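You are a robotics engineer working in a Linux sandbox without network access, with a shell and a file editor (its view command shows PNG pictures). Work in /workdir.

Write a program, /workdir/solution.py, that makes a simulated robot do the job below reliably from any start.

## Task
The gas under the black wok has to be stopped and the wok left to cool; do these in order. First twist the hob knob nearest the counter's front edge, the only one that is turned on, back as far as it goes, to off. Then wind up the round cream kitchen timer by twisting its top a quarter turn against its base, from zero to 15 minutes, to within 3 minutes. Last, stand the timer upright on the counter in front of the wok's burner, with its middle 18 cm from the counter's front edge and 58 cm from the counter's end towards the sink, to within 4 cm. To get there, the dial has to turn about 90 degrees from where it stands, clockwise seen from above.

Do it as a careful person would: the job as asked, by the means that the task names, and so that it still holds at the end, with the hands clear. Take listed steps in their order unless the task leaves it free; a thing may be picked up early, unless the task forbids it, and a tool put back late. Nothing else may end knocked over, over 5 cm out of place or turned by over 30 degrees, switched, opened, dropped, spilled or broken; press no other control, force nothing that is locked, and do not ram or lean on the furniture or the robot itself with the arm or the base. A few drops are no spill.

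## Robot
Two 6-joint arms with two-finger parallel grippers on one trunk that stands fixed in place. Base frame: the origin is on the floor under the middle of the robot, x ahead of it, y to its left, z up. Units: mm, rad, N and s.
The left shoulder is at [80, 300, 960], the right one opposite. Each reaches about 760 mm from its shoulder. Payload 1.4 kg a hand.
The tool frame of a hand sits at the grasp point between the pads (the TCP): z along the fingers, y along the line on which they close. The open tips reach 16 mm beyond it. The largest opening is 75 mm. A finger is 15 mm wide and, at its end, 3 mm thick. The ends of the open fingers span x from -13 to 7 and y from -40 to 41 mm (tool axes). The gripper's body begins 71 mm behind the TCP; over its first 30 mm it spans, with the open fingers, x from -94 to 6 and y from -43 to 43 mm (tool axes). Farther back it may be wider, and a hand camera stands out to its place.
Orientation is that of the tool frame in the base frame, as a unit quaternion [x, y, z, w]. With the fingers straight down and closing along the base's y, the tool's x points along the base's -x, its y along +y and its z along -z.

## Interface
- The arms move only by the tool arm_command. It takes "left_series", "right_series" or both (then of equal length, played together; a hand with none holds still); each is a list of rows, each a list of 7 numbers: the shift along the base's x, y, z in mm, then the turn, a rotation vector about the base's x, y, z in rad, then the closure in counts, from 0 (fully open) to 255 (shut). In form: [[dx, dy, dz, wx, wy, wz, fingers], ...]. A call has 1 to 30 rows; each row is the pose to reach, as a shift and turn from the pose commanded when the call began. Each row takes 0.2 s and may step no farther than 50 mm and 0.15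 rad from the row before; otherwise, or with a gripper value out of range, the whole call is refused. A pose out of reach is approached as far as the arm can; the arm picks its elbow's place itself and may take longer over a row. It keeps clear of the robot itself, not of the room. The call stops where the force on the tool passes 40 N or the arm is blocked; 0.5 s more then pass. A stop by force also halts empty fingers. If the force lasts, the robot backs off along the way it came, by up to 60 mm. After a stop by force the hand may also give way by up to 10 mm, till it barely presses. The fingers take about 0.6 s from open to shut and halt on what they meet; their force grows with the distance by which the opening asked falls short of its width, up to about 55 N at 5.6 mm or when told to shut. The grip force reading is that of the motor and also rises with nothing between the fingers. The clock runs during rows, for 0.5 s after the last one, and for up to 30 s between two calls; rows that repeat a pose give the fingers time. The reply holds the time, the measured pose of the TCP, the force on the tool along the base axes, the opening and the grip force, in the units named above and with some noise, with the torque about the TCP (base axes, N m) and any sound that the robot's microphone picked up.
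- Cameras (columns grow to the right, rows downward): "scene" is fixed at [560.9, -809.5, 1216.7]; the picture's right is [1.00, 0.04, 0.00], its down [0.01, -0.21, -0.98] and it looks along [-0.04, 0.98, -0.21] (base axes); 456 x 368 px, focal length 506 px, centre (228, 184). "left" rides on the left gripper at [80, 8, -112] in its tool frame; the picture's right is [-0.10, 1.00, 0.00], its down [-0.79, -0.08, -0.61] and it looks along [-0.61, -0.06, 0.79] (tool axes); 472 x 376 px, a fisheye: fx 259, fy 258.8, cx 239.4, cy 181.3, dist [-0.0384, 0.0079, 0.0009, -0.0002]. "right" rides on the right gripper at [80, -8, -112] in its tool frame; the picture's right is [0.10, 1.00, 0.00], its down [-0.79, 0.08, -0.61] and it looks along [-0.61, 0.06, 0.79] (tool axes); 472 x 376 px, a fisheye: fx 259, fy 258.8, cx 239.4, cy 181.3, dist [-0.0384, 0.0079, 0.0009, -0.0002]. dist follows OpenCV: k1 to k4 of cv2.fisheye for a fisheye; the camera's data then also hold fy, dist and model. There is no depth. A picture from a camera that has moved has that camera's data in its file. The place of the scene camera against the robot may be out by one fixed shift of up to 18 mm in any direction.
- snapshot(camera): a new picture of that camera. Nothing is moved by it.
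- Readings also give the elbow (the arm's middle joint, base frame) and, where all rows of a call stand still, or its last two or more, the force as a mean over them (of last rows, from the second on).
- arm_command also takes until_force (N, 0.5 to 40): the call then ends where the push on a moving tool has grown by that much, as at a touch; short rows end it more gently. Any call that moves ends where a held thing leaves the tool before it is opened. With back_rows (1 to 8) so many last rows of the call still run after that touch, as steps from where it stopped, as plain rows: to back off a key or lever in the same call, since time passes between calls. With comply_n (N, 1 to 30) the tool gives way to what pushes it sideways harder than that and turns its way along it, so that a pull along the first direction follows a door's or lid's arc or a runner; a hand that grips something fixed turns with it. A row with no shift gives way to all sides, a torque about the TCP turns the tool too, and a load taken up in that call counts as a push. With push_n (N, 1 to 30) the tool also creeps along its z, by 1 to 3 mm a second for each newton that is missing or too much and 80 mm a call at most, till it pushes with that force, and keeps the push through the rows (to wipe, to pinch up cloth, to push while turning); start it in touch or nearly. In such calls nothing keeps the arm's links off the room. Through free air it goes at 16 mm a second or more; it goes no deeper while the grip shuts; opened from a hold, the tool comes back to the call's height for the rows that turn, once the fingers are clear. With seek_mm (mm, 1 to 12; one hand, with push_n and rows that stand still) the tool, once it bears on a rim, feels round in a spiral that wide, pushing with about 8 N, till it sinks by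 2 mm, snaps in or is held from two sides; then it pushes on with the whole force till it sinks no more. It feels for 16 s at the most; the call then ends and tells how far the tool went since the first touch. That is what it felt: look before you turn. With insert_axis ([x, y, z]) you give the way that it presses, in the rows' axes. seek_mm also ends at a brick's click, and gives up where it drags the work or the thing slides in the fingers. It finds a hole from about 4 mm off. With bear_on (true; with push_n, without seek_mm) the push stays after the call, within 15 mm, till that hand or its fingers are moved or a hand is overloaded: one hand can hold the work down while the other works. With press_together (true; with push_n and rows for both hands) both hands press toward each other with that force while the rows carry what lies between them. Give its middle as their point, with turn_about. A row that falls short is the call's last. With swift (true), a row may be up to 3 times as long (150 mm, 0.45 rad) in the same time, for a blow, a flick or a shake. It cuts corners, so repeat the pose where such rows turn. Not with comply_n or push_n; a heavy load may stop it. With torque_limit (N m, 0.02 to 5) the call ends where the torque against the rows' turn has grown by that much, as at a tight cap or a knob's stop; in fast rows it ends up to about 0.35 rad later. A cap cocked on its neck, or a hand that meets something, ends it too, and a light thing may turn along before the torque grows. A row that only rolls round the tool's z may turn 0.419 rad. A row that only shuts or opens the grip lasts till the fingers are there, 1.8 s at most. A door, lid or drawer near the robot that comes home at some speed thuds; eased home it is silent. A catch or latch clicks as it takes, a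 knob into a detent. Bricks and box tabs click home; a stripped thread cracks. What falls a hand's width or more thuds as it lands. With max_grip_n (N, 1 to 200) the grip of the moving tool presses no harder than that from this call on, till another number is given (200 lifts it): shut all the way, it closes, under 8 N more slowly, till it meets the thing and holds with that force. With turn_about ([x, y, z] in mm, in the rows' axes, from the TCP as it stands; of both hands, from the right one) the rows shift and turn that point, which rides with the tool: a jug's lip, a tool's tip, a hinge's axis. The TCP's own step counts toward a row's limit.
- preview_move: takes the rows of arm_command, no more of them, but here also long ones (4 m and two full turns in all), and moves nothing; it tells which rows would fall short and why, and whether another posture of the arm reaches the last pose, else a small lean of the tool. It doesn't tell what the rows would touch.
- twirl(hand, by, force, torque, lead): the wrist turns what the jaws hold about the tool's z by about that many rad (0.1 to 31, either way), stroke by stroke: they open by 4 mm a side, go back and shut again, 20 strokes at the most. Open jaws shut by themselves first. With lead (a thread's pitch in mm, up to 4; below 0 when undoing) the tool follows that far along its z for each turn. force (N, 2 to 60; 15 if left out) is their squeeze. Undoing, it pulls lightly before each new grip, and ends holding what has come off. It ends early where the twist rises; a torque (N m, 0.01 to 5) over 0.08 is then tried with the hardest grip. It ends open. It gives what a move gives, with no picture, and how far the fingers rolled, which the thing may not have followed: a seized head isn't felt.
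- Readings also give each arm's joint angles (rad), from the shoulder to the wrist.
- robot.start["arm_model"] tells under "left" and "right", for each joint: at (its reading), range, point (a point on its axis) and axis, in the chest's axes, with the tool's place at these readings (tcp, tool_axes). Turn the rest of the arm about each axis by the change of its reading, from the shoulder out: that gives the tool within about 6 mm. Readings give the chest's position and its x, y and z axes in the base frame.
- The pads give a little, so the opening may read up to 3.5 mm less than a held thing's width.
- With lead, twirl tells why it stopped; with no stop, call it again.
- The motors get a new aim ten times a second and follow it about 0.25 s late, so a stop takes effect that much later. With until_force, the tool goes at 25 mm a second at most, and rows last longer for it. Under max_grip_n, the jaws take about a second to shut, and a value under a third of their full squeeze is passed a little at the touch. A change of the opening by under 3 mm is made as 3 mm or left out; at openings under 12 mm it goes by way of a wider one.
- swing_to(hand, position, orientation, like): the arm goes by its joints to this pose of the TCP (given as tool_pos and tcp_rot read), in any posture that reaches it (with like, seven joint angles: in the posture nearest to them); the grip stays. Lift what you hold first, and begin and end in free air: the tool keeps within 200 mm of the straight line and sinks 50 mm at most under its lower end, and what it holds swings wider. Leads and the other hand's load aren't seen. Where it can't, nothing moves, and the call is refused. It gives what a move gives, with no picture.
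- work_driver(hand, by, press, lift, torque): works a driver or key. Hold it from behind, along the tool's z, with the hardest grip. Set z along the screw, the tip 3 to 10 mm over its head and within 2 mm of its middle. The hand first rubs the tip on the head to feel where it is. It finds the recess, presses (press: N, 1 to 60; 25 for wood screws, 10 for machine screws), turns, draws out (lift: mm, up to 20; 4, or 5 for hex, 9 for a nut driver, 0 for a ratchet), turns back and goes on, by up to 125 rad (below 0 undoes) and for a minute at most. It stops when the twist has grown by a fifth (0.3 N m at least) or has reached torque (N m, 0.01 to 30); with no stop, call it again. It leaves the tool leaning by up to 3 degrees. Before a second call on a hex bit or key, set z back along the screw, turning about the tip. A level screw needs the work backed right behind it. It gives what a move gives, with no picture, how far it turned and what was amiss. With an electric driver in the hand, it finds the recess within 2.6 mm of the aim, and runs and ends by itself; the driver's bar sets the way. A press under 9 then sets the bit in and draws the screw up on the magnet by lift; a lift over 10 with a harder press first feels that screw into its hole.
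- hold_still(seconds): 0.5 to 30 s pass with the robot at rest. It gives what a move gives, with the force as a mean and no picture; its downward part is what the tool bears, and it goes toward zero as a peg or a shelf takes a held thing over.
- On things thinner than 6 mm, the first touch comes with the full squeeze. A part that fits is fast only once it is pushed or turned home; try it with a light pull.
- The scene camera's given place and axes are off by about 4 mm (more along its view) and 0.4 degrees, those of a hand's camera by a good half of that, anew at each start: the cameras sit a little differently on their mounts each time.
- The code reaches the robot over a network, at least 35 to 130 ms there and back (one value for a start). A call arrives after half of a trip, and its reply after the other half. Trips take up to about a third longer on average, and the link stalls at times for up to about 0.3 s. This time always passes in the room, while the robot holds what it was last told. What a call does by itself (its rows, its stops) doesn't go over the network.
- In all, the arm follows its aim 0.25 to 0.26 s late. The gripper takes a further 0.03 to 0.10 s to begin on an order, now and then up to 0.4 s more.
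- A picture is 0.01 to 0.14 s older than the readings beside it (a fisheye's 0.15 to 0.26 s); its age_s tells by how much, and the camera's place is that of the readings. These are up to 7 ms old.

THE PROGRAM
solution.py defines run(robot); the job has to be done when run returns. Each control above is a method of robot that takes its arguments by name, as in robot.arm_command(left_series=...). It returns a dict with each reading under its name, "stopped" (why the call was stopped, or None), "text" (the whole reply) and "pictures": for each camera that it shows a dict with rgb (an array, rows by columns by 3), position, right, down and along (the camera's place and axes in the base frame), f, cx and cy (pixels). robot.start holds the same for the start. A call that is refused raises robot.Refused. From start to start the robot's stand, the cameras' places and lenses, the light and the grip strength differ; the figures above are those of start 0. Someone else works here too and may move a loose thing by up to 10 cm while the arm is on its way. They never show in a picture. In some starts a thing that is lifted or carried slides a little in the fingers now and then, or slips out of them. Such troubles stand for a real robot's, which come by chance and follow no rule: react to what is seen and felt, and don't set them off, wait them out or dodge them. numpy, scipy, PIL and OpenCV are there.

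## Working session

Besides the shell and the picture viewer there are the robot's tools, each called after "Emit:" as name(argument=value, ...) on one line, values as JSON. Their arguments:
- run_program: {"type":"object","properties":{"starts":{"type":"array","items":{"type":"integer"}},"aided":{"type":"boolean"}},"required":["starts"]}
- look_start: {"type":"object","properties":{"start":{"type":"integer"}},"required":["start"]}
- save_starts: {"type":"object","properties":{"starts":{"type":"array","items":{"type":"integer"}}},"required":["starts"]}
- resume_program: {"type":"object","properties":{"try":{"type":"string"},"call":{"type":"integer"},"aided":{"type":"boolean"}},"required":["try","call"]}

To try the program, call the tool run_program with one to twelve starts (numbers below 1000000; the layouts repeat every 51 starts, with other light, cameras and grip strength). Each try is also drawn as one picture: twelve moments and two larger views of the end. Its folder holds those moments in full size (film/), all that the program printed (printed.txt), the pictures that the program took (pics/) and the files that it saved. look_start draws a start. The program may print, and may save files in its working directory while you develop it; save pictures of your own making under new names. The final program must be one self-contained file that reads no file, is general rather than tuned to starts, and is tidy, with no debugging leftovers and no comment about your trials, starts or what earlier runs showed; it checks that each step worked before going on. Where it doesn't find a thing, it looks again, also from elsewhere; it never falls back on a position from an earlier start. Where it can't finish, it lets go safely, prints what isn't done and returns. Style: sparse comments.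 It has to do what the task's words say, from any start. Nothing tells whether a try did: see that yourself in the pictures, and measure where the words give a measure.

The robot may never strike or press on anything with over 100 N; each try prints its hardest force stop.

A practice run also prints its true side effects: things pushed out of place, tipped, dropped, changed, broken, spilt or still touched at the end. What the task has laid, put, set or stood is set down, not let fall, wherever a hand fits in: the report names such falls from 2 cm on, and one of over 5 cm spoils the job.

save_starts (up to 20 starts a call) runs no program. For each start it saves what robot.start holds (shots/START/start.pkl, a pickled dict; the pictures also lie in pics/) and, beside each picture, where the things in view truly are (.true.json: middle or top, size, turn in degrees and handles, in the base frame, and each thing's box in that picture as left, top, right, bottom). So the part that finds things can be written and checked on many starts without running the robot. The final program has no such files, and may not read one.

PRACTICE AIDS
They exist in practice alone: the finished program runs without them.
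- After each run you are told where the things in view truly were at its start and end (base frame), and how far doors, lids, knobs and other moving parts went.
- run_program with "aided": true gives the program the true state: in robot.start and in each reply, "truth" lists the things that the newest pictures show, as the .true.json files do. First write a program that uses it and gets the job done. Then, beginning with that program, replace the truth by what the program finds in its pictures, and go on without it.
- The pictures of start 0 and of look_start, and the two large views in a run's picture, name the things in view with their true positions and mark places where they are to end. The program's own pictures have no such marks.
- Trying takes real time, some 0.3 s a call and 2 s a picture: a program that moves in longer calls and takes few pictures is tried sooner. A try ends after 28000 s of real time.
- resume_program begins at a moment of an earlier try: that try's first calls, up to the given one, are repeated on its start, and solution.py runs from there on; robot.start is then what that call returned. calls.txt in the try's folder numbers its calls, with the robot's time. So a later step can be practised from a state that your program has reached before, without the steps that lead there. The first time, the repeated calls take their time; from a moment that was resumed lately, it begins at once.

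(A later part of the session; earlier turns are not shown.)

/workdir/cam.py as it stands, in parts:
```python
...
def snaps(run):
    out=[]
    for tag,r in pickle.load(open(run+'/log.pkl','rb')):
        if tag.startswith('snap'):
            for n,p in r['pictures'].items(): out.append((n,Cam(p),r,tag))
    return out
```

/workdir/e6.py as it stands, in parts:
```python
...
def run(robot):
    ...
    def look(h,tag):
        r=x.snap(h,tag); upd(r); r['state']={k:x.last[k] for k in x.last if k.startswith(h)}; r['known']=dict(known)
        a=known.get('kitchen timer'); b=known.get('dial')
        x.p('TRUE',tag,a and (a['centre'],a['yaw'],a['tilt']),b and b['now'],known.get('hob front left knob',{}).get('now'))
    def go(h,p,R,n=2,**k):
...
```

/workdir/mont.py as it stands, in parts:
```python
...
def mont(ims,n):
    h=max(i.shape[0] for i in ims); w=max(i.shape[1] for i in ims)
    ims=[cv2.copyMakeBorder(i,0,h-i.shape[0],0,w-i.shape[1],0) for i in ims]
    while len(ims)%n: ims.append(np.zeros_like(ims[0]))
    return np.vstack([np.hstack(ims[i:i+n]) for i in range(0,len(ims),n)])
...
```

View /workdir/pics/m1.png

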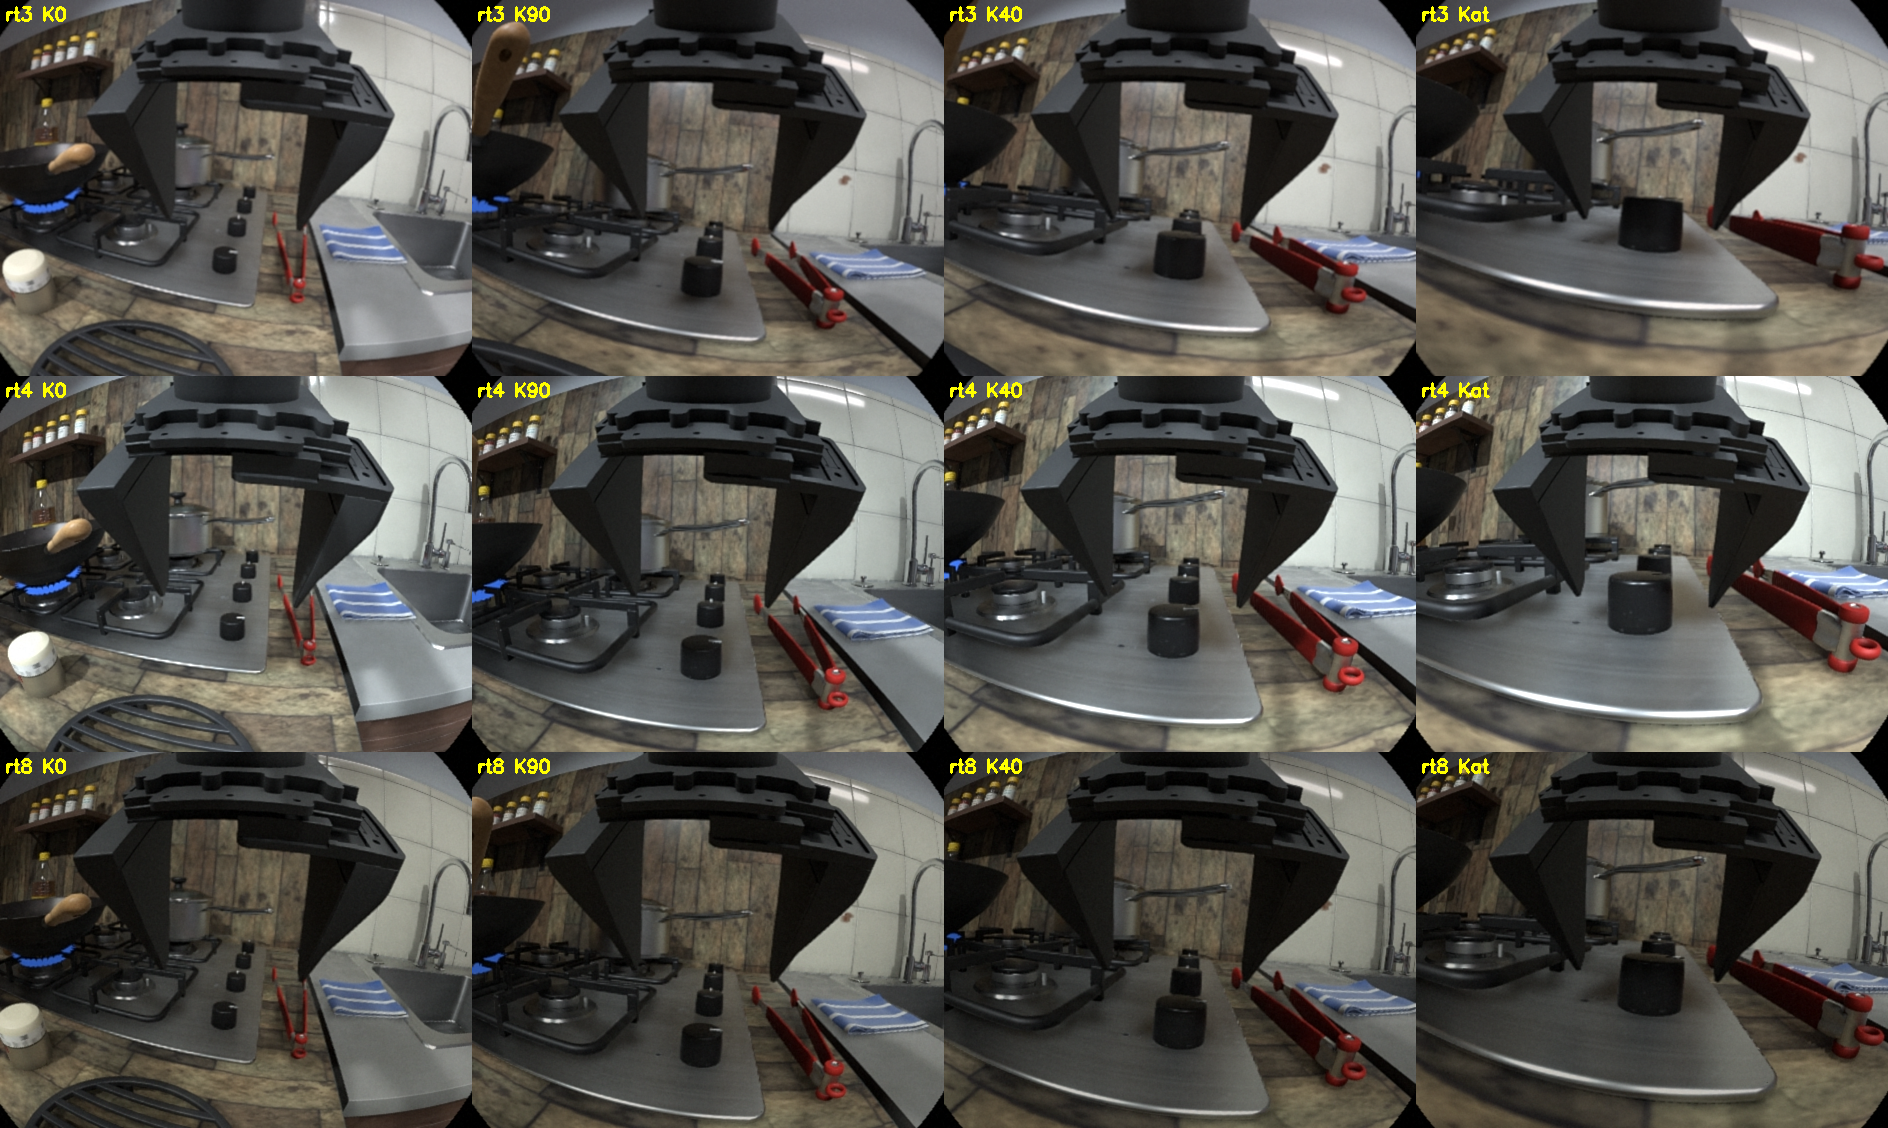

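View /workdir/pics/m.png

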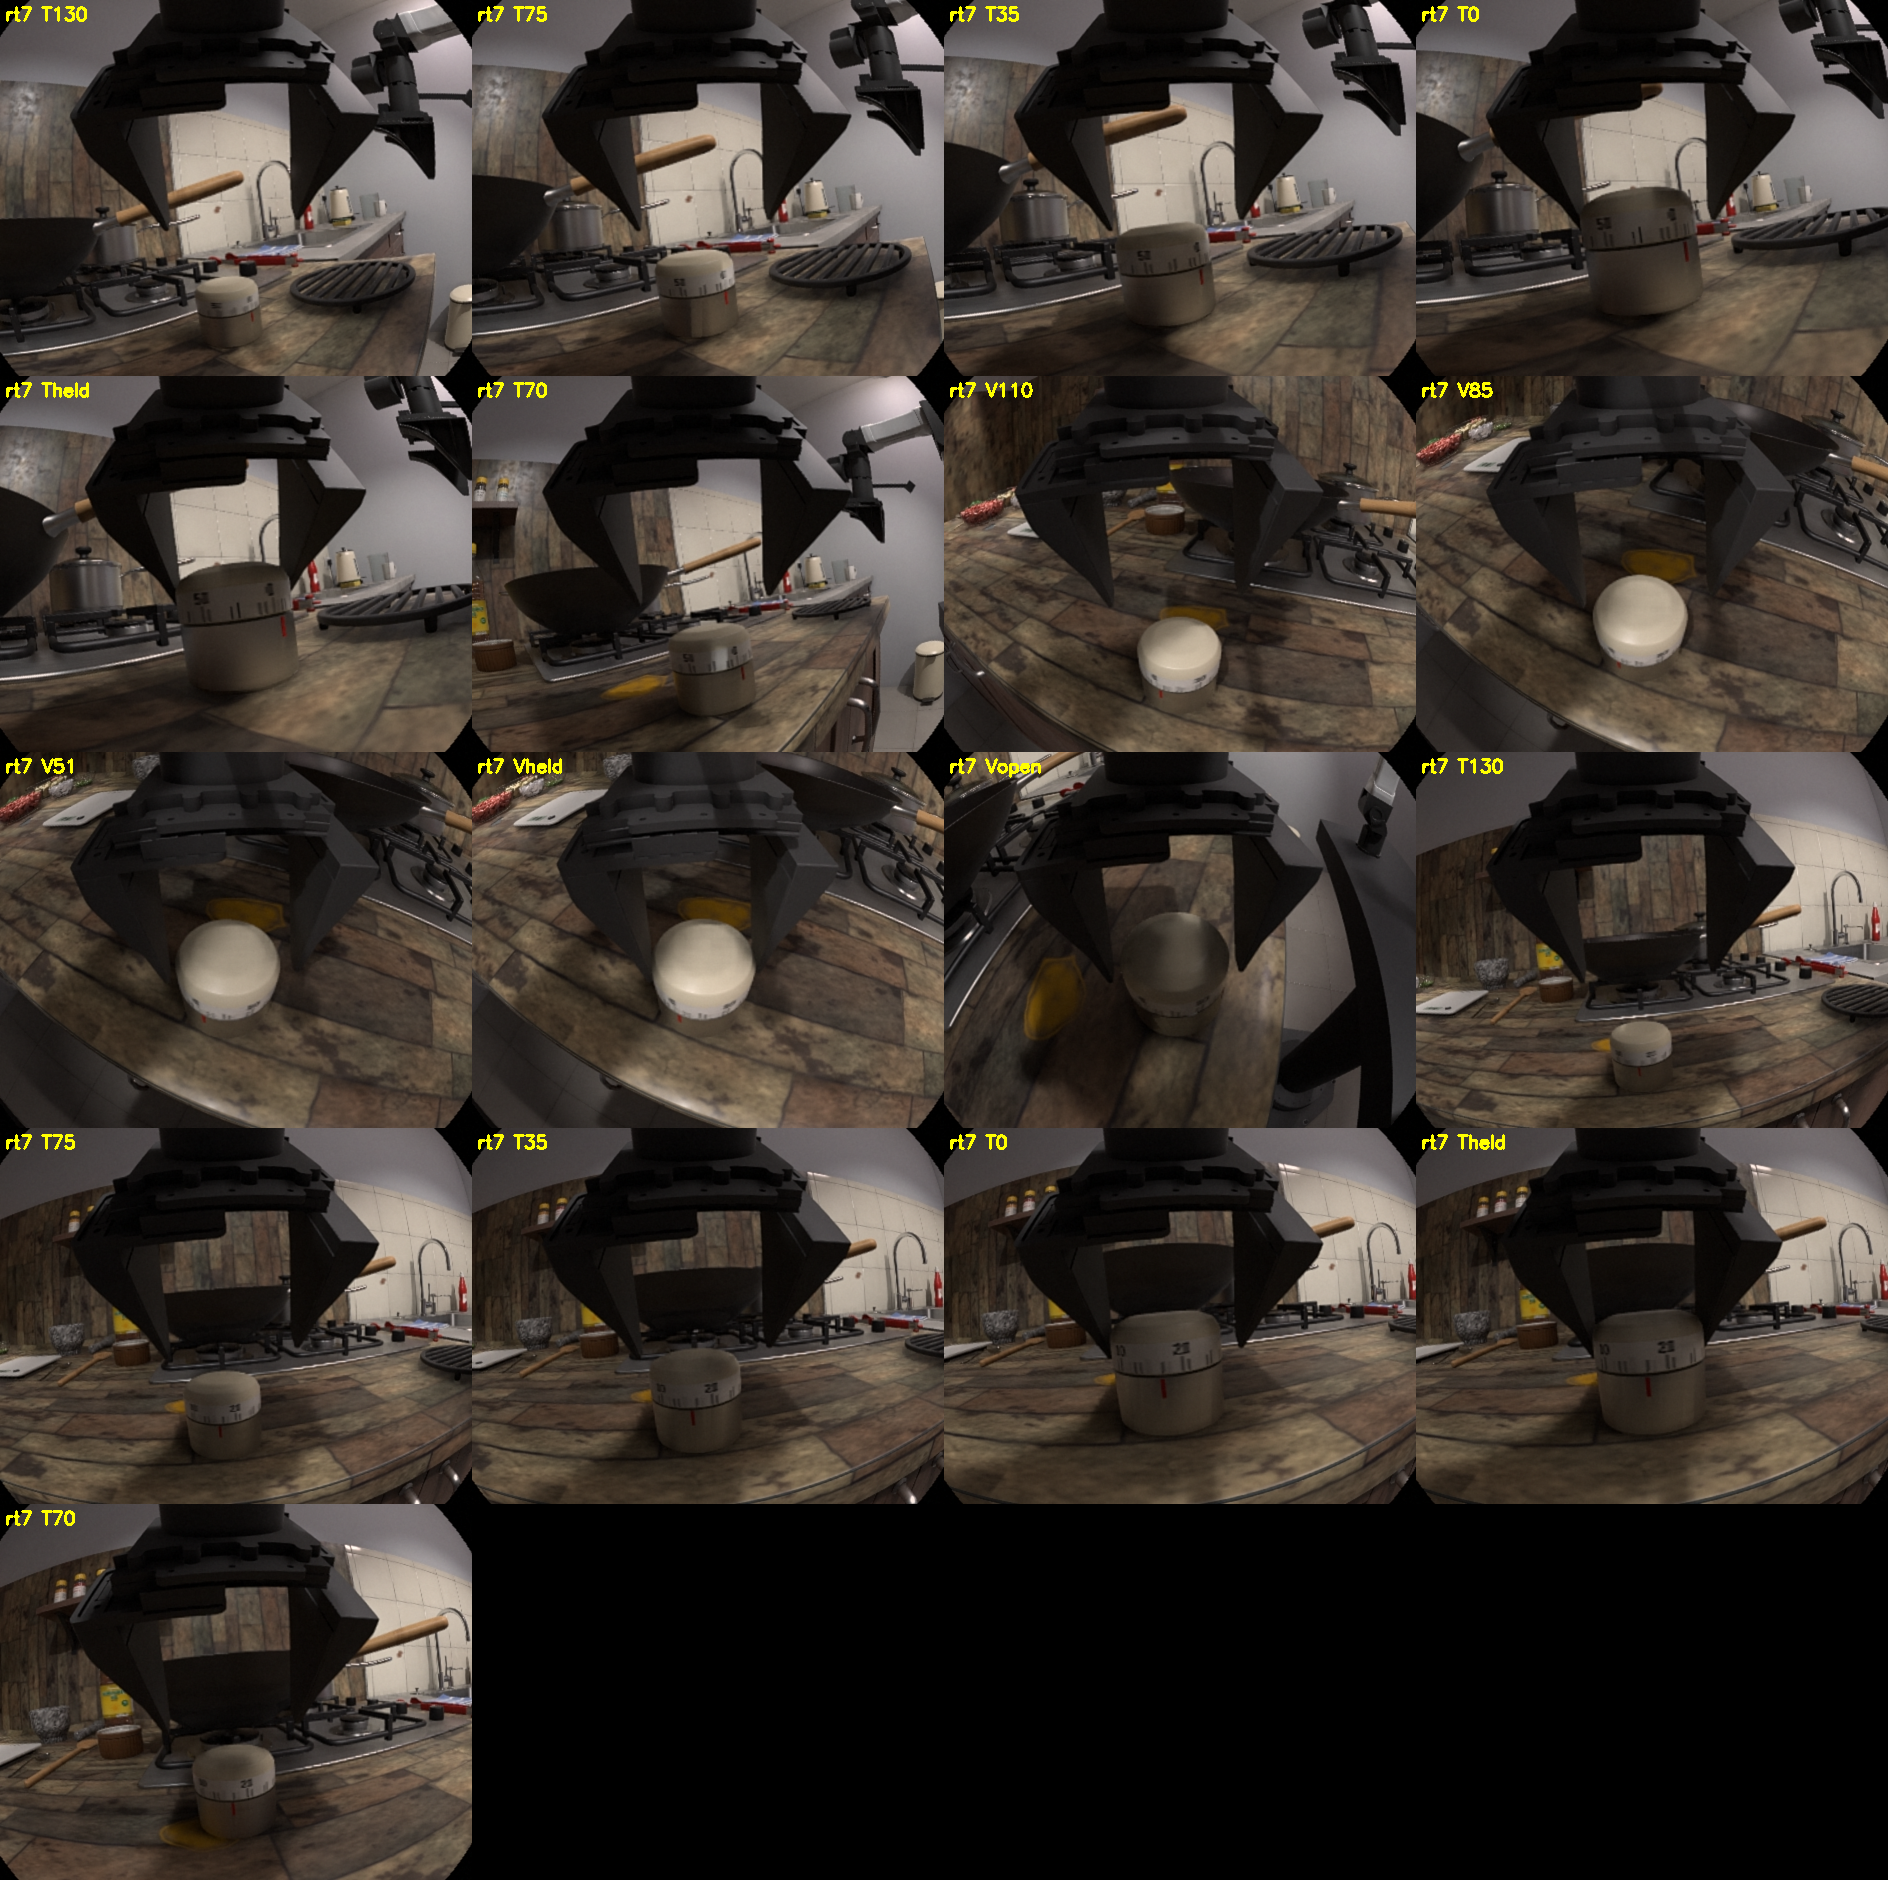

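```bash
cd /workdir; cat > gm.py <<'E'
import glob,pickle,numpy as np,cv2
from cam import *
acc={'left':[], 'right':[]}
for run in sorted(glob.glob('runs/016_*')):
    for n,c,r,t in snaps(run):
        if 'held' in t: continue
        acc[n].append(c.rgb[::-1,::-1].mean(2).astype(np.uint8))
ims=[]
for n in acc:
    a=np.array(acc[n]); ims.append(np.clip(np.percentile(a,35,axis=0)*3,0,255).astype(np.uint8))
    print(n,a.shape)
im=np.hstack(ims); im=cv2.resize(im,None,fx=2,fy=2); im=cv2.cvtColor(im,cv2.COLOR_GRAY2BGR)
for k in (0,1):
  for x in range(0,472,50): cv2.line(im,(2*(x+472*k),0),(2*(x+472*k),752),(0,200,0),1); cv2.putText(im,str(x),(2*(x+472*k),740),0,0.5,(0,255,255),1)
for y in range(0,376,50): cv2.line(im,(0,2*y),(1888,2*y),(0,200,0),1); cv2.putText(im,str(y),(0,2*y),0,0.5,(0,255,255),1)
cv2.imwrite('pics/m.png',im)
n,c,r,t=snaps('runs/016_start3')[0]
print({k:v for k,v in r['pictures'][n].items() if k!='rgb'}); print(r['state']); print(r['known'].keys()); print(r['known']['kitchen timer'], r['known']['dial'], r['known']['hob front left knob'])
E
python gm.py
```

```text
left (150, 376, 472)
right (70, 376, 472)
{'position': array([ 272.8, -288.5, 1165.3]), 'right': array([-0.1,  1. , -0. ]), 'down': array([0.3, 0.1, 0.9]), 'along': array([ 0.9,  0.1, -0.3]), 'f': 259.0, 'cx': 239.4, 'cy': 181.3, 'fy': 258.8, 'dist': array([-0.,  0.,  0., -0.]), 'model': 'fisheye', 'age_s': 0.222}
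{'right_tool_pos': [400.6, -279.8, 1116.1], 'right_tcp_rot': [-0.001, 0.957, 0.003, 0.289], 'right_wrist_force': [-2.6, -0.4, -4.9], 'right_wrist_torque': [-0.03, 0.02, 0.03], 'right_grip_width': 75.0, 'right_grasp_force': 0.1, 'right_joint angles': [0.066, 0.005, 0.0, 1.325, 1.225, 1.602, 0.056], 'right_elbow': [81.1, -298.9, 1223.9], "right joints allow a turn about the tool's z of": [2.094, -2.094]}
dict_keys(['hob front left knob', 'dial', 'kitchen timer', 'counter before the hob', 'trivet', 'right pan cupboard door', 'left pan cupboard door', 'tongs'])
{'name': 'kitchen timer', 'centre': [540.0, 0.0, 922.0], 'size': [62.0, 62.0, 34.0], 'yaw': -90.0, 'tilt': 0, 'foot_top_z': [905.0, 939.0]} {'name': 'dial', 'centre': [540.0, 0.0, 953.0], 'moves': 'turns', 'axis': [0.0, 0.0, -1.0], 'pivot': [540.0, 0.0, 944.0], 'now': 0.0, 'shut_open': [0.0, 355.0]} {'name': 'hob front left knob', 'centre': [705.0, -205.0, 925.0], 'handles': [[705.0, -205.0, 928.0]], 'moves': 'turns', 'axis': [0.0, 0.0, -1.0], 'pivot': [705.0, -205.0, 911.0], 'now': 90.0, 'shut_open': [0.0, 160.0]}
```

View /workdir/pics/m.png

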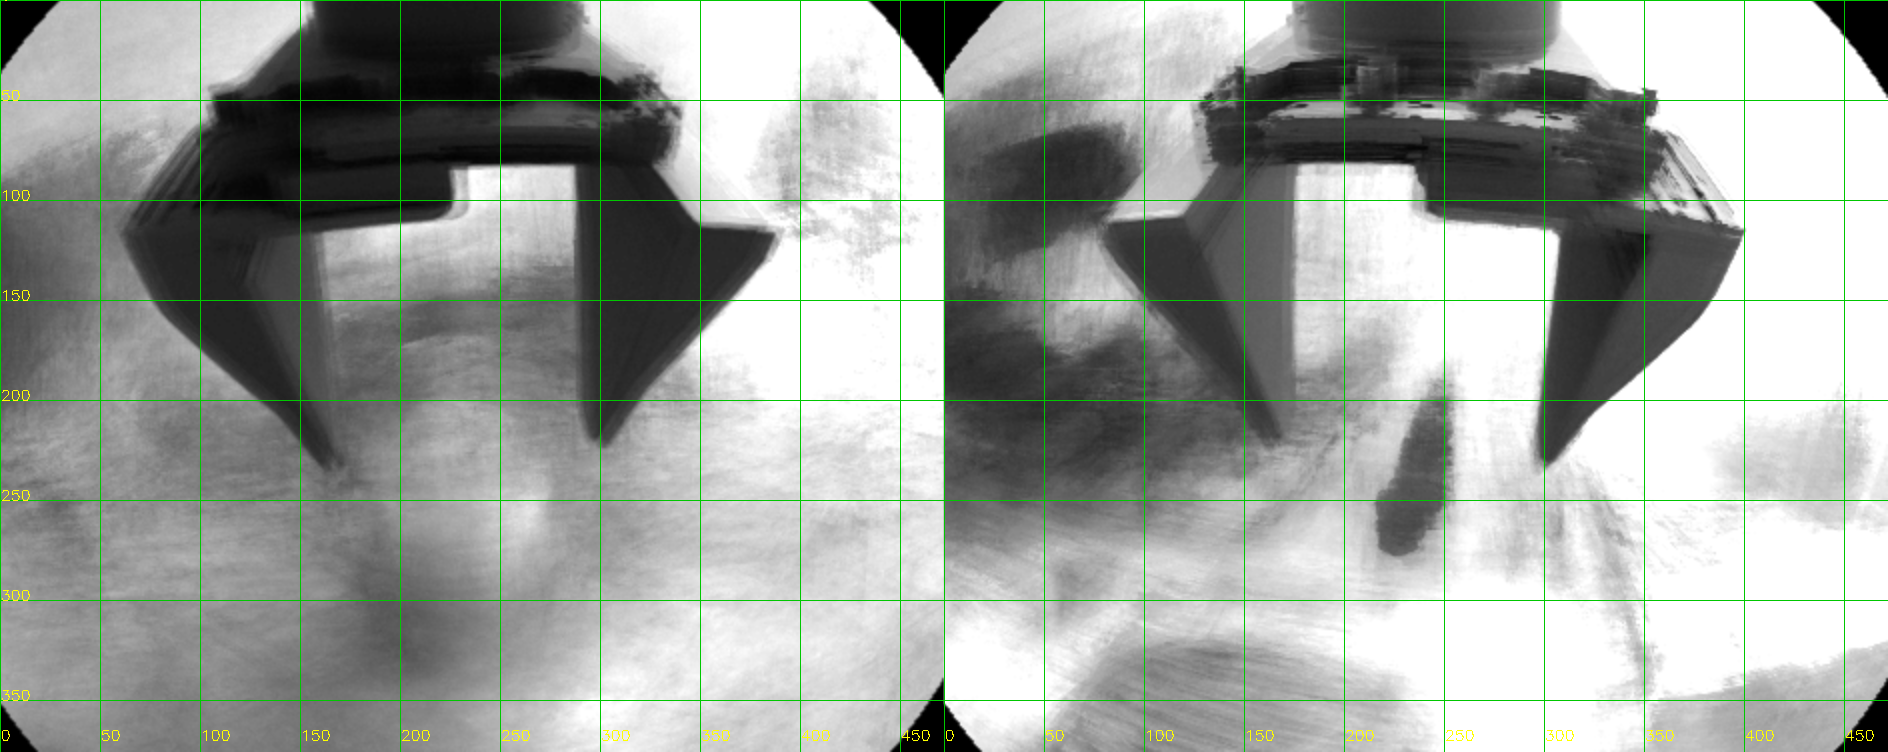

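```bash
cd /workdir; cat > per.py <<'E'
import numpy as np, cv2
from scipy.spatial.transform import Rotation as Rot
from scipy.optimize import minimize, least_squares
from scipy import ndimage

# Outline of the open gripper in the left hand's picture, in pixels from the centre; the right is its mirror image.
GRIPPER = np.array([(90, 200), (135, 150), (182, 80), (158, 30), (118, -10), (72, -48), (56, -48), (56, 72), (-14, 80),
                    (-14, 104), (-48, 104), (-48, -36), (-76, -36), (-168, 72), (-168, 88), (-120, 150), (-60, 200)])

def turn(v):
    return Rot.from_rotvec(v).as_matrix()

def unit(v):
    return v / (np.linalg.norm(v, axis=-1, keepdims=True) + 1e-12)

class View:
    def __init__(self, pic, hand, tcp):
        self.rgb = np.asarray(pic["rgb"], np.float32)
        u, _, vt = np.linalg.svd(np.array([pic["right"], pic["down"], pic["along"]], float).T)
        self.axes, self.pos = u @ vt, np.array(pic["position"], float)
        self.f, self.c = np.array([pic["f"], pic["fy"]]), np.array([pic["cx"], pic["cy"]])
        self.k = np.array(pic["dist"], float)
        self.tcp=np.array(tcp,float)
        h, w = self.rgb.shape[:2]
        free = np.zeros((h, w), np.uint8)
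        cv2.circle(free, (int(self.c[0]), int(self.c[1])), 262, 1, -1)
        outline = GRIPPER * [1 if hand == "left" else -1, 1] + self.c
        cv2.fillPoly(free, [outline.astype(np.int32)], 0)
        free[:2] = free[-2:] = free[:, :2] = free[:, -2:] = 0
        self.free = free.astype(np.float32)
        self.log = np.log(self.rgb + 8)
        self.grey = np.log(self.rgb.mean(2) + 8)
        self.fix = np.eye(3)

    def _lens(self, t):
        s = t * t
        return 1 + s * (self.k[0] + s * (self.k[1] + s * (self.k[2] + s * self.k[3])))

    def pixel(self, points):
        q = (points - self.pos) @ self.axes
        r = np.hypot(q[..., 0], q[..., 1]) + 1e-9
        t = np.arctan2(r, q[..., 2])
        return q[..., :2] * (t * self._lens(t) / r)[..., None] * self.f + self.c

    def ray(self, pixels):
        m = (np.asarray(pixels, float) - self.c) / self.f
        bent = np.hypot(m[..., 0], m[..., 1]) + 1e-9
        t = bent
        for _ in range(6):
            t = bent / self._lens(t)
        return np.concatenate([m * (np.sin(t) / bent)[..., None], np.cos(t)[..., None]], -1) @ self.axes.T

    def level(self, prior=np.zeros(3), dbg=None):
        g = cv2.GaussianBlur(self.grey, (0, 0), 0.8)
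        g = np.clip((g - cv2.GaussianBlur(g, (0, 0), 12)) * 170 + 128, 0, 255).astype(np.uint8)
        lines = cv2.createLineSegmentDetector().detect(g)[0]
        lines = lines.reshape(-1, 2, 2)
        length = np.linalg.norm(lines[:, 1] - lines[:, 0], axis=1)
        along = lines[:, :1] + (lines[:, 1:] - lines[:, :1]) * np.linspace(0, 1, 5)[:, None]
        keep = (length > 12) & (sample(self.free, along).min(1) > 0.99)
        lines, length = lines[keep], length[keep]
        normal = unit(np.cross(self.ray(lines[:, 0]), self.ray(lines[:, 1])))
        noise = np.hypot(0.006, 0.35 / length)
        mid=self.ray(lines.mean(1))
        def res(w):
            R=turn(w)
            return np.abs(normal @ R.T)/np.sqrt(1.02-(mid@R.T)**2)
        def cost(w, slack):
            miss = res(w).min(1)
            s = noise + slack
            return -(np.sqrt(length/20) * s * s / (s * s + miss * miss)).sum() + ((w - prior) ** 2).sum() / 0.07 ** 2
        w = prior
        for slack in (0.04, 0.015, 0.0):
            w = minimize(cost, w, args=(slack,), method="BFGS").x
        self.fix = turn(w)
        if dbg is not None:
            r=res(w); dbg.update(lines=lines,cls=np.where(r.min(1)<1.5*noise,r.argmin(1),3),cost=cost(w,0))
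        self.axes = self.fix @ self.axes
        self.pos = self.tcp + self.fix @ (self.pos - self.tcp)
        return w

def sample(image, pixels):
    p = np.asarray(pixels, np.float32)
    n = p.size // 2
    flat = np.zeros((-(-n // 1024) * 1024, 2), np.float32)
    flat[:n] = p.reshape(-1, 2)
    out = cv2.remap(image, flat.reshape(-1, 1024, 2), None, cv2.INTER_LINEAR)
    return out.reshape(len(flat), -1)[:n].reshape(p.shape[:-1] + image.shape[2:])
E
cat > ds.py <<'E'
import glob,pickle,numpy as np
np.set_printoptions(precision=1,suppress=True,linewidth=220)
def load(pat='runs/016_*',tags=None):
    for run in sorted(glob.glob(pat),key=lambda s:(s.split('_')[0],int(s.split('start')[1]))):
        for tag,r in pickle.load(open(run+'/log.pkl','rb')):
            if tag.startswith('snap') and (tags is None or tag[5:] in tags):
                for n,p in r['pictures'].items():
                    yield run[5:],tag[5:],n,p,r
E
cat > t1.py <<'E'
from per import *; from ds import *; from mont import mont
import time,sys
ims=[]; cur=None
for run,tag,n,p,r in load():
    v=View(p,n,r['state'][n+'_tool_pos']); d={}; t=time.time(); w=v.level(dbg=d)
    if run!=cur: print('\n',run,end=' '); cur=run
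    print(tag,'%.1f %.1f %.1f (%d)|'%(*np.degrees(w),-d['cost']),end=' ')
    if run.endswith('start7') :
        im=v.rgb[:,:,::-1].astype(np.uint8).copy(); im[v.free==0]//=2; im[v.free==0,2]+=40
        for l,c in zip(d['lines'],d['cls']): cv2.line(im,tuple(l[0].astype(int)),tuple(l[1].astype(int)),[(0,0,255),(0,255,0),(255,100,0),(200,200,200)][c],1)
        im=im[::-1,::-1].copy(); cv2.putText(im,tag,(5,20),0,0.6,(0,255,255),2); ims.append(im)
print(time.time()-t)
cv2.imwrite('pics/m.png',mont([ims[i] for i in (0,1,2,4,8,10,13,14,15,16,19,20)],4))
E
python t1.py
```

```text
 016_start3 R1 -1.7 -1.0 -0.1 (97)| L1 -0.8 -0.3 -0.6 (67)| K0 -1.1 -1.2 0.2 (82)| K90 -0.7 -0.9 0.1 (81)| K40 -0.8 -0.9 -0.4 (74)| Kat -0.4 -0.6 0.2 (60)| K0after -0.9 -0.5 0.4 (93)| R1after -1.6 0.0 0.6 (97)| T130 -1.1 -1.0 -1.7 (77)| T75 -0.5 -2.8 -0.9 (79)| T35 -0.4 -1.3 -1.1 (73)| T0 -0.3 -3.0 -1.4 (66)| Theld -0.3 -3.0 -1.1 (63)| T70 -0.8 -1.0 -1.7 (76)| V110 -1.2 -1.8 0.1 (67)| V85 -1.5 -0.6 -0.5 (62)| V51 -0.9 -0.6 -0.4 (61)| Vheld -1.7 -2.5 -0.3 (61)| Vopen -1.0 -1.4 0.2 (52)| T130 -0.6 0.6 -0.5 (98)| T75 -0.5 -0.9 -0.6 (82)| T35 -0.7 -0.2 -0.9 (75)| T0 -1.5 -0.4 -1.5 (79)| Theld -1.1 -0.2 -0.9 (79)| T70 -0.6 -1.8 -0.6 (80)| 
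 016_start4 R1 2.9 0.6 -0.9 (105)| L1 2.0 -4.4 -0.7 (59)| K0 3.0 0.4 -0.6 (108)| K90 2.9 0.0 0.4 (84)| K40 2.8 -1.4 -1.0 (68)| Kat 3.1 0.4 -0.6 (62)| K0after 3.0 0.7 -0.7 (102)| R1after 3.0 0.7 -0.9 (108)| T130 0.5 -3.8 -1.2 (66)| T75 0.8 -3.3 0.0 (81)| T35 1.1 -5.6 0.7 (69)| T0 0.6 -3.5 -0.7 (53)| Theld 0.8 -2.4 -0.3 (54)| T70 1.8 -1.5 -1.3 (52)| V110 1.4 -3.9 -1.4 (65)| V85 1.3 -4.1 -2.8 (58)| V51 0.0 -3.1 -3.3 (52)| Vheld 0.8 -2.7 -3.3 (51)| Vopen 0.5 1.8 -2.4 (45)| T130 1.7 -4.7 -0.3 (85)| T75 1.7 -3.0 -1.0 (86)| T35 1.5 -2.9 -0.7 (72)| T0 1.5 -4.8 -0.6 (68)| Theld 1.4 -3.2 -1.2 (73)| T70 2.1 -2.6 -0.3 (69)| 
 016_start6 R1 3.2 -0.7 -2.7 (106)| L1 2.0 1.7 -2.0 (57)| K0 2.9 -0.9 -3.4 (95)| K90 3.7 -0.4 -2.1 (80)| K40 3.6 -0.5 -1.6 (83)| Kat 3.5 -0.9 -1.4 (86)| K0after 2.9 -1.9 -2.6 (99)| R1after 2.6 -2.3 -2.9 (107)| T130 4.5 1.2 -2.3 (79)| T75 4.8 -0.2 -1.6 (62)| T35 5.0 -2.9 -1.4 (49)| T0 5.1 -1.0 -0.6 (49)| Theld 4.2 1.5 -2.0 (50)| T70 2.3 1.4 -1.6 (72)| V110 1.2 2.1 -3.6 (65)| V85 -0.4 0.4 -3.7 (57)| V51 0.1 2.7 -3.1 (48)| Vheld -0.4 3.5 -2.9 (49)| Vopen 0.6 3.1 -3.0 (48)| T130 3.4 3.9 -3.0 (92)| T75 3.3 4.3 -3.5 (77)| T35 3.6 2.1 -3.6 (65)| T0 2.9 3.5 -3.2 (63)| Theld 2.9 2.2 -2.6 (60)| T70 3.1 3.3 -1.7 (65)| 
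 016_start7 R1 0.8 -1.4 1.7 (107)| L1 0.3 -5.2 -2.2 (67)| K0 0.1 -2.1 1.7 (96)| K90 -0.1 -1.5 0.5 (79)| K40 -0.2 -1.1 1.6 (85)| Kat 0.0 -1.4 1.0 (67)| K0after 0.1 -1.6 1.5 (114)| R1after 0.7 -2.8 1.9 (110)| T130 0.0 -4.1 -1.5 (79)| T75 0.4 -4.3 -1.3 (72)| T35 -0.2 -3.9 -2.2 (79)| T0 -0.1 -4.3 -2.4 (63)| Theld 0.2 -3.9 -2.0 (63)| T70 1.4 -8.0 -0.8 (61)| V110 -0.5 -2.6 -2.0 (87)| V85 -2.1 -2.6 -3.4 (61)| V51 -1.3 -4.7 -2.6 (59)| Vheld -0.5 -3.4 -3.4 (58)| Vopen -1.9 -2.7 -1.7 (50)| T130 0.1 -4.0 -1.8 (98)| T75 0.4 -2.3 -2.1 (92)| T35 0.5 -4.2 -1.9 (78)| T0 0.3 -3.1 -2.2 (73)| Theld -0.1 -3.3 -2.7 (79)| T70 1.5 -3.9 -0.7 (78)| 
 016_start8 R1 -0.9 -3.7 -0.6 (108)| L1 1.1 0.5 -3.5 (70)| K0 -0.7 -4.1 -0.8 (96)| K90 -0.3 -3.6 -1.2 (78)| K40 -0.7 -3.9 -1.2 (84)| Kat -0.7 -2.8 -0.8 (65)| K0after -0.5 -3.7 -0.1 (86)| R1after -1.0 -3.6 -0.4 (100)| T130 4.3 -0.3 -2.8 (64)| T75 4.1 -0.6 -3.8 (57)| T35 4.2 -0.4 -3.4 (60)| T0 4.4 -1.3 -2.0 (52)| Theld 4.2 0.7 -2.9 (50)| T70 1.0 -3.3 -2.7 (67)| V110 2.6 3.7 -2.3 (62)| V85 -1.6 2.6 -4.0 (54)| V51 -0.1 -1.3 -2.8 (45)| Vheld 1.6 -1.0 -0.5 (44)| Vopen -0.5 2.1 -3.2 (39)| T130 3.8 0.5 -3.4 (95)| T75 3.1 1.4 -3.9 (80)| T35 2.3 1.4 -4.5 (76)| T0 2.5 3.0 -4.1 (77)| Theld 2.1 2.6 -4.6 (74)| T70 2.3 1.9 -3.7 (79)| 
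 016_start9 R1 1.0 -1.9 0.7 (125)| L1 1.8 -2.0 1.4 (65)| K0 0.7 -1.1 0.5 (95)| K90 0.8 -0.8 0.8 (89)| K40 0.5 -0.1 0.8 (87)| Kat 0.6 0.0 0.9 (85)| K0after 0.3 -1.9 0.5 (83)| R1after 0.5 -1.8 0.1 (108)| T130 -0.1 -2.6 -0.2 (86)| T75 0.6 -2.6 1.1 (80)| T35 0.6 -3.3 1.0 (82)| T0 0.6 -5.3 0.6 (69)| Theld 0.5 -5.7 0.2 (68)| T70 1.4 -2.3 1.1 (76)| V110 2.2 -2.2 0.8 (66)| V85 1.2 -2.1 -1.3 (62)| V51 2.2 -2.1 -1.3 (47)| Vheld 1.8 -1.9 -1.5 (55)| Vopen 1.5 -3.4 -0.6 (54)| T130 1.6 -2.3 1.7 (85)| T75 1.0 -1.8 0.2 (82)| T35 0.6 -1.6 -0.4 (79)| T0 0.8 -3.3 0.3 (73)| Theld 1.1 -2.1 -0.1 (76)| T70 1.2 -3.4 0.5 (81)| 
 016_start10 R1 2.0 -1.3 -1.4 (101)| L1 -0.3 1.6 1.2 (53)| K0 1.3 -0.8 -1.3 (94)| K90 2.1 -0.4 -1.2 (88)| K40 1.7 -0.6 -0.8 (74)| Kat 1.5 -1.1 -1.7 (62)| K0after 1.7 -1.8 -1.2 (99)| R1after 1.9 -1.1 -1.5 (116)| T130 0.8 1.0 -1.1 (65)| T75 0.7 1.2 -1.4 (58)| T35 0.7 4.0 -1.7 (58)| T0 0.3 1.7 -0.3 (41)| Theld 0.6 1.1 0.2 (44)| T70 -3.2 -0.5 -3.5 (54)| V110 -1.0 2.3 0.8 (61)| V85 -1.2 2.0 0.7 (54)| V51 -0.7 0.2 0.7 (49)| Vheld -0.6 -0.7 0.5 (45)| Vopen -0.7 2.5 0.9 (42)| T130 0.3 3.7 -1.1 (95)| T75 0.5 2.1 -0.0 (84)| T35 0.1 1.4 -0.7 (65)| T0 -0.7 2.1 -0.4 (67)| Theld -0.6 2.6 -1.0 (62)| T70 -0.3 2.6 0.2 (71)| 
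 016_start11 R1 2.4 -0.9 -0.3 (105)| L1 1.3 -2.6 0.8 (59)| K0 2.4 -1.0 -0.3 (92)| K90 2.2 -0.1 -0.1 (92)| K40 2.2 -0.9 0.4 (81)| Kat 2.0 -0.2 0.3 (79)| K0after 1.8 -1.0 -0.5 (107)| R1after 2.1 -0.8 -0.4 (118)| T130 -0.5 -2.4 0.4 (69)| T75 0.3 -2.7 1.8 (76)| T35 0.0 -4.0 1.3 (69)| T0 0.2 -4.6 1.4 (67)| Theld -0.2 -4.1 -0.1 (62)| T70 1.6 -1.8 2.0 (71)| V110 2.3 -4.7 1.1 (69)| V85 1.8 -2.4 -1.5 (53)| V51 2.0 -5.1 -1.5 (51)| Vheld 2.1 -3.6 -0.6 (51)| Vopen 1.8 -3.8 -0.1 (53)| T130 1.2 -2.2 1.3 (85)| T75 0.7 -2.8 0.3 (78)| T35 1.3 -3.6 2.1 (71)| T0 0.9 -3.4 0.5 (71)| Theld 0.8 -2.8 1.0 (74)| T70 1.1 -4.6 0.9 (73)| 
 016_start22 R1 2.1 1.0 -1.9 (106)| L1 -2.4 -1.5 0.7 (62)| K0 2.3 2.1 -1.9 (91)| K90 2.4 1.4 -1.5 (83)| K40 2.2 0.6 -0.7 (65)| Kat 2.2 2.1 -1.5 (64)| K0after 2.4 0.0 -1.8 (93)| R1after 2.0 1.6 -1.7 (96)| T130 -3.2 -0.9 -0.2 (73)| T75 -3.2 -0.7 -0.6 (83)| T35 -2.4 -1.2 0.9 (72)| T0 -2.8 -0.6 -0.1 (63)| Theld -2.6 -0.5 -0.0 (57)| T70 -3.0 -2.0 -2.2 (71)| V110 -3.7 -1.6 1.0 (62)| V85 -3.0 -4.1 1.2 (57)| V51 -2.4 -1.2 1.8 (56)| Vheld -2.4 -0.8 1.6 (55)| Vopen -2.6 -0.4 2.6 (44)| T130 -3.3 -2.6 1.2 (97)| T75 -3.3 -1.2 -0.2 (93)| T35 -3.4 -1.7 -0.1 (77)| T0 -3.7 -1.6 0.2 (78)| Theld -3.2 -2.0 0.6 (76)| T70 -2.5 -2.0 1.2 (77)| 
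 016_start28 R1 -0.2 -3.9 1.4 (118)| L1 1.1 -0.1 -0.2 (71)| K0 -0.2 -3.9 1.4 (95)| K90 -0.1 -2.9 1.1 (90)| K40 -0.1 -3.4 1.3 (82)| Kat -0.3 -3.4 1.2 (71)| K0after -0.2 -4.1 1.6 (100)| R1after -0.4 -4.0 1.6 (99)| T130 0.9 -2.6 0.1 (75)| T75 0.9 -1.8 -0.0 (76)| T35 1.3 -2.2 0.3 (68)| T0 1.4 -3.0 1.1 (77)| Theld 1.5 -0.1 0.7 (59)| T70 0.1 0.4 -2.0 (73)| V110 1.9 -1.8 0.2 (69)| V85 0.3 -2.0 -2.4 (62)| V51 1.8 0.5 -0.8 (51)| Vheld 1.9 0.4 -0.6 (49)| Vopen 2.0 -0.6 -0.4 (57)| T130 1.8 1.1 0.7 (94)| T75 1.3 -2.3 0.1 (94)| T35 1.4 -0.3 0.4 (83)| T0 0.9 -0.8 0.4 (77)| Theld 1.0 -0.4 0.2 (79)| T70 1.5 0.4 1.2 (85)| 0.04416036605834961
```

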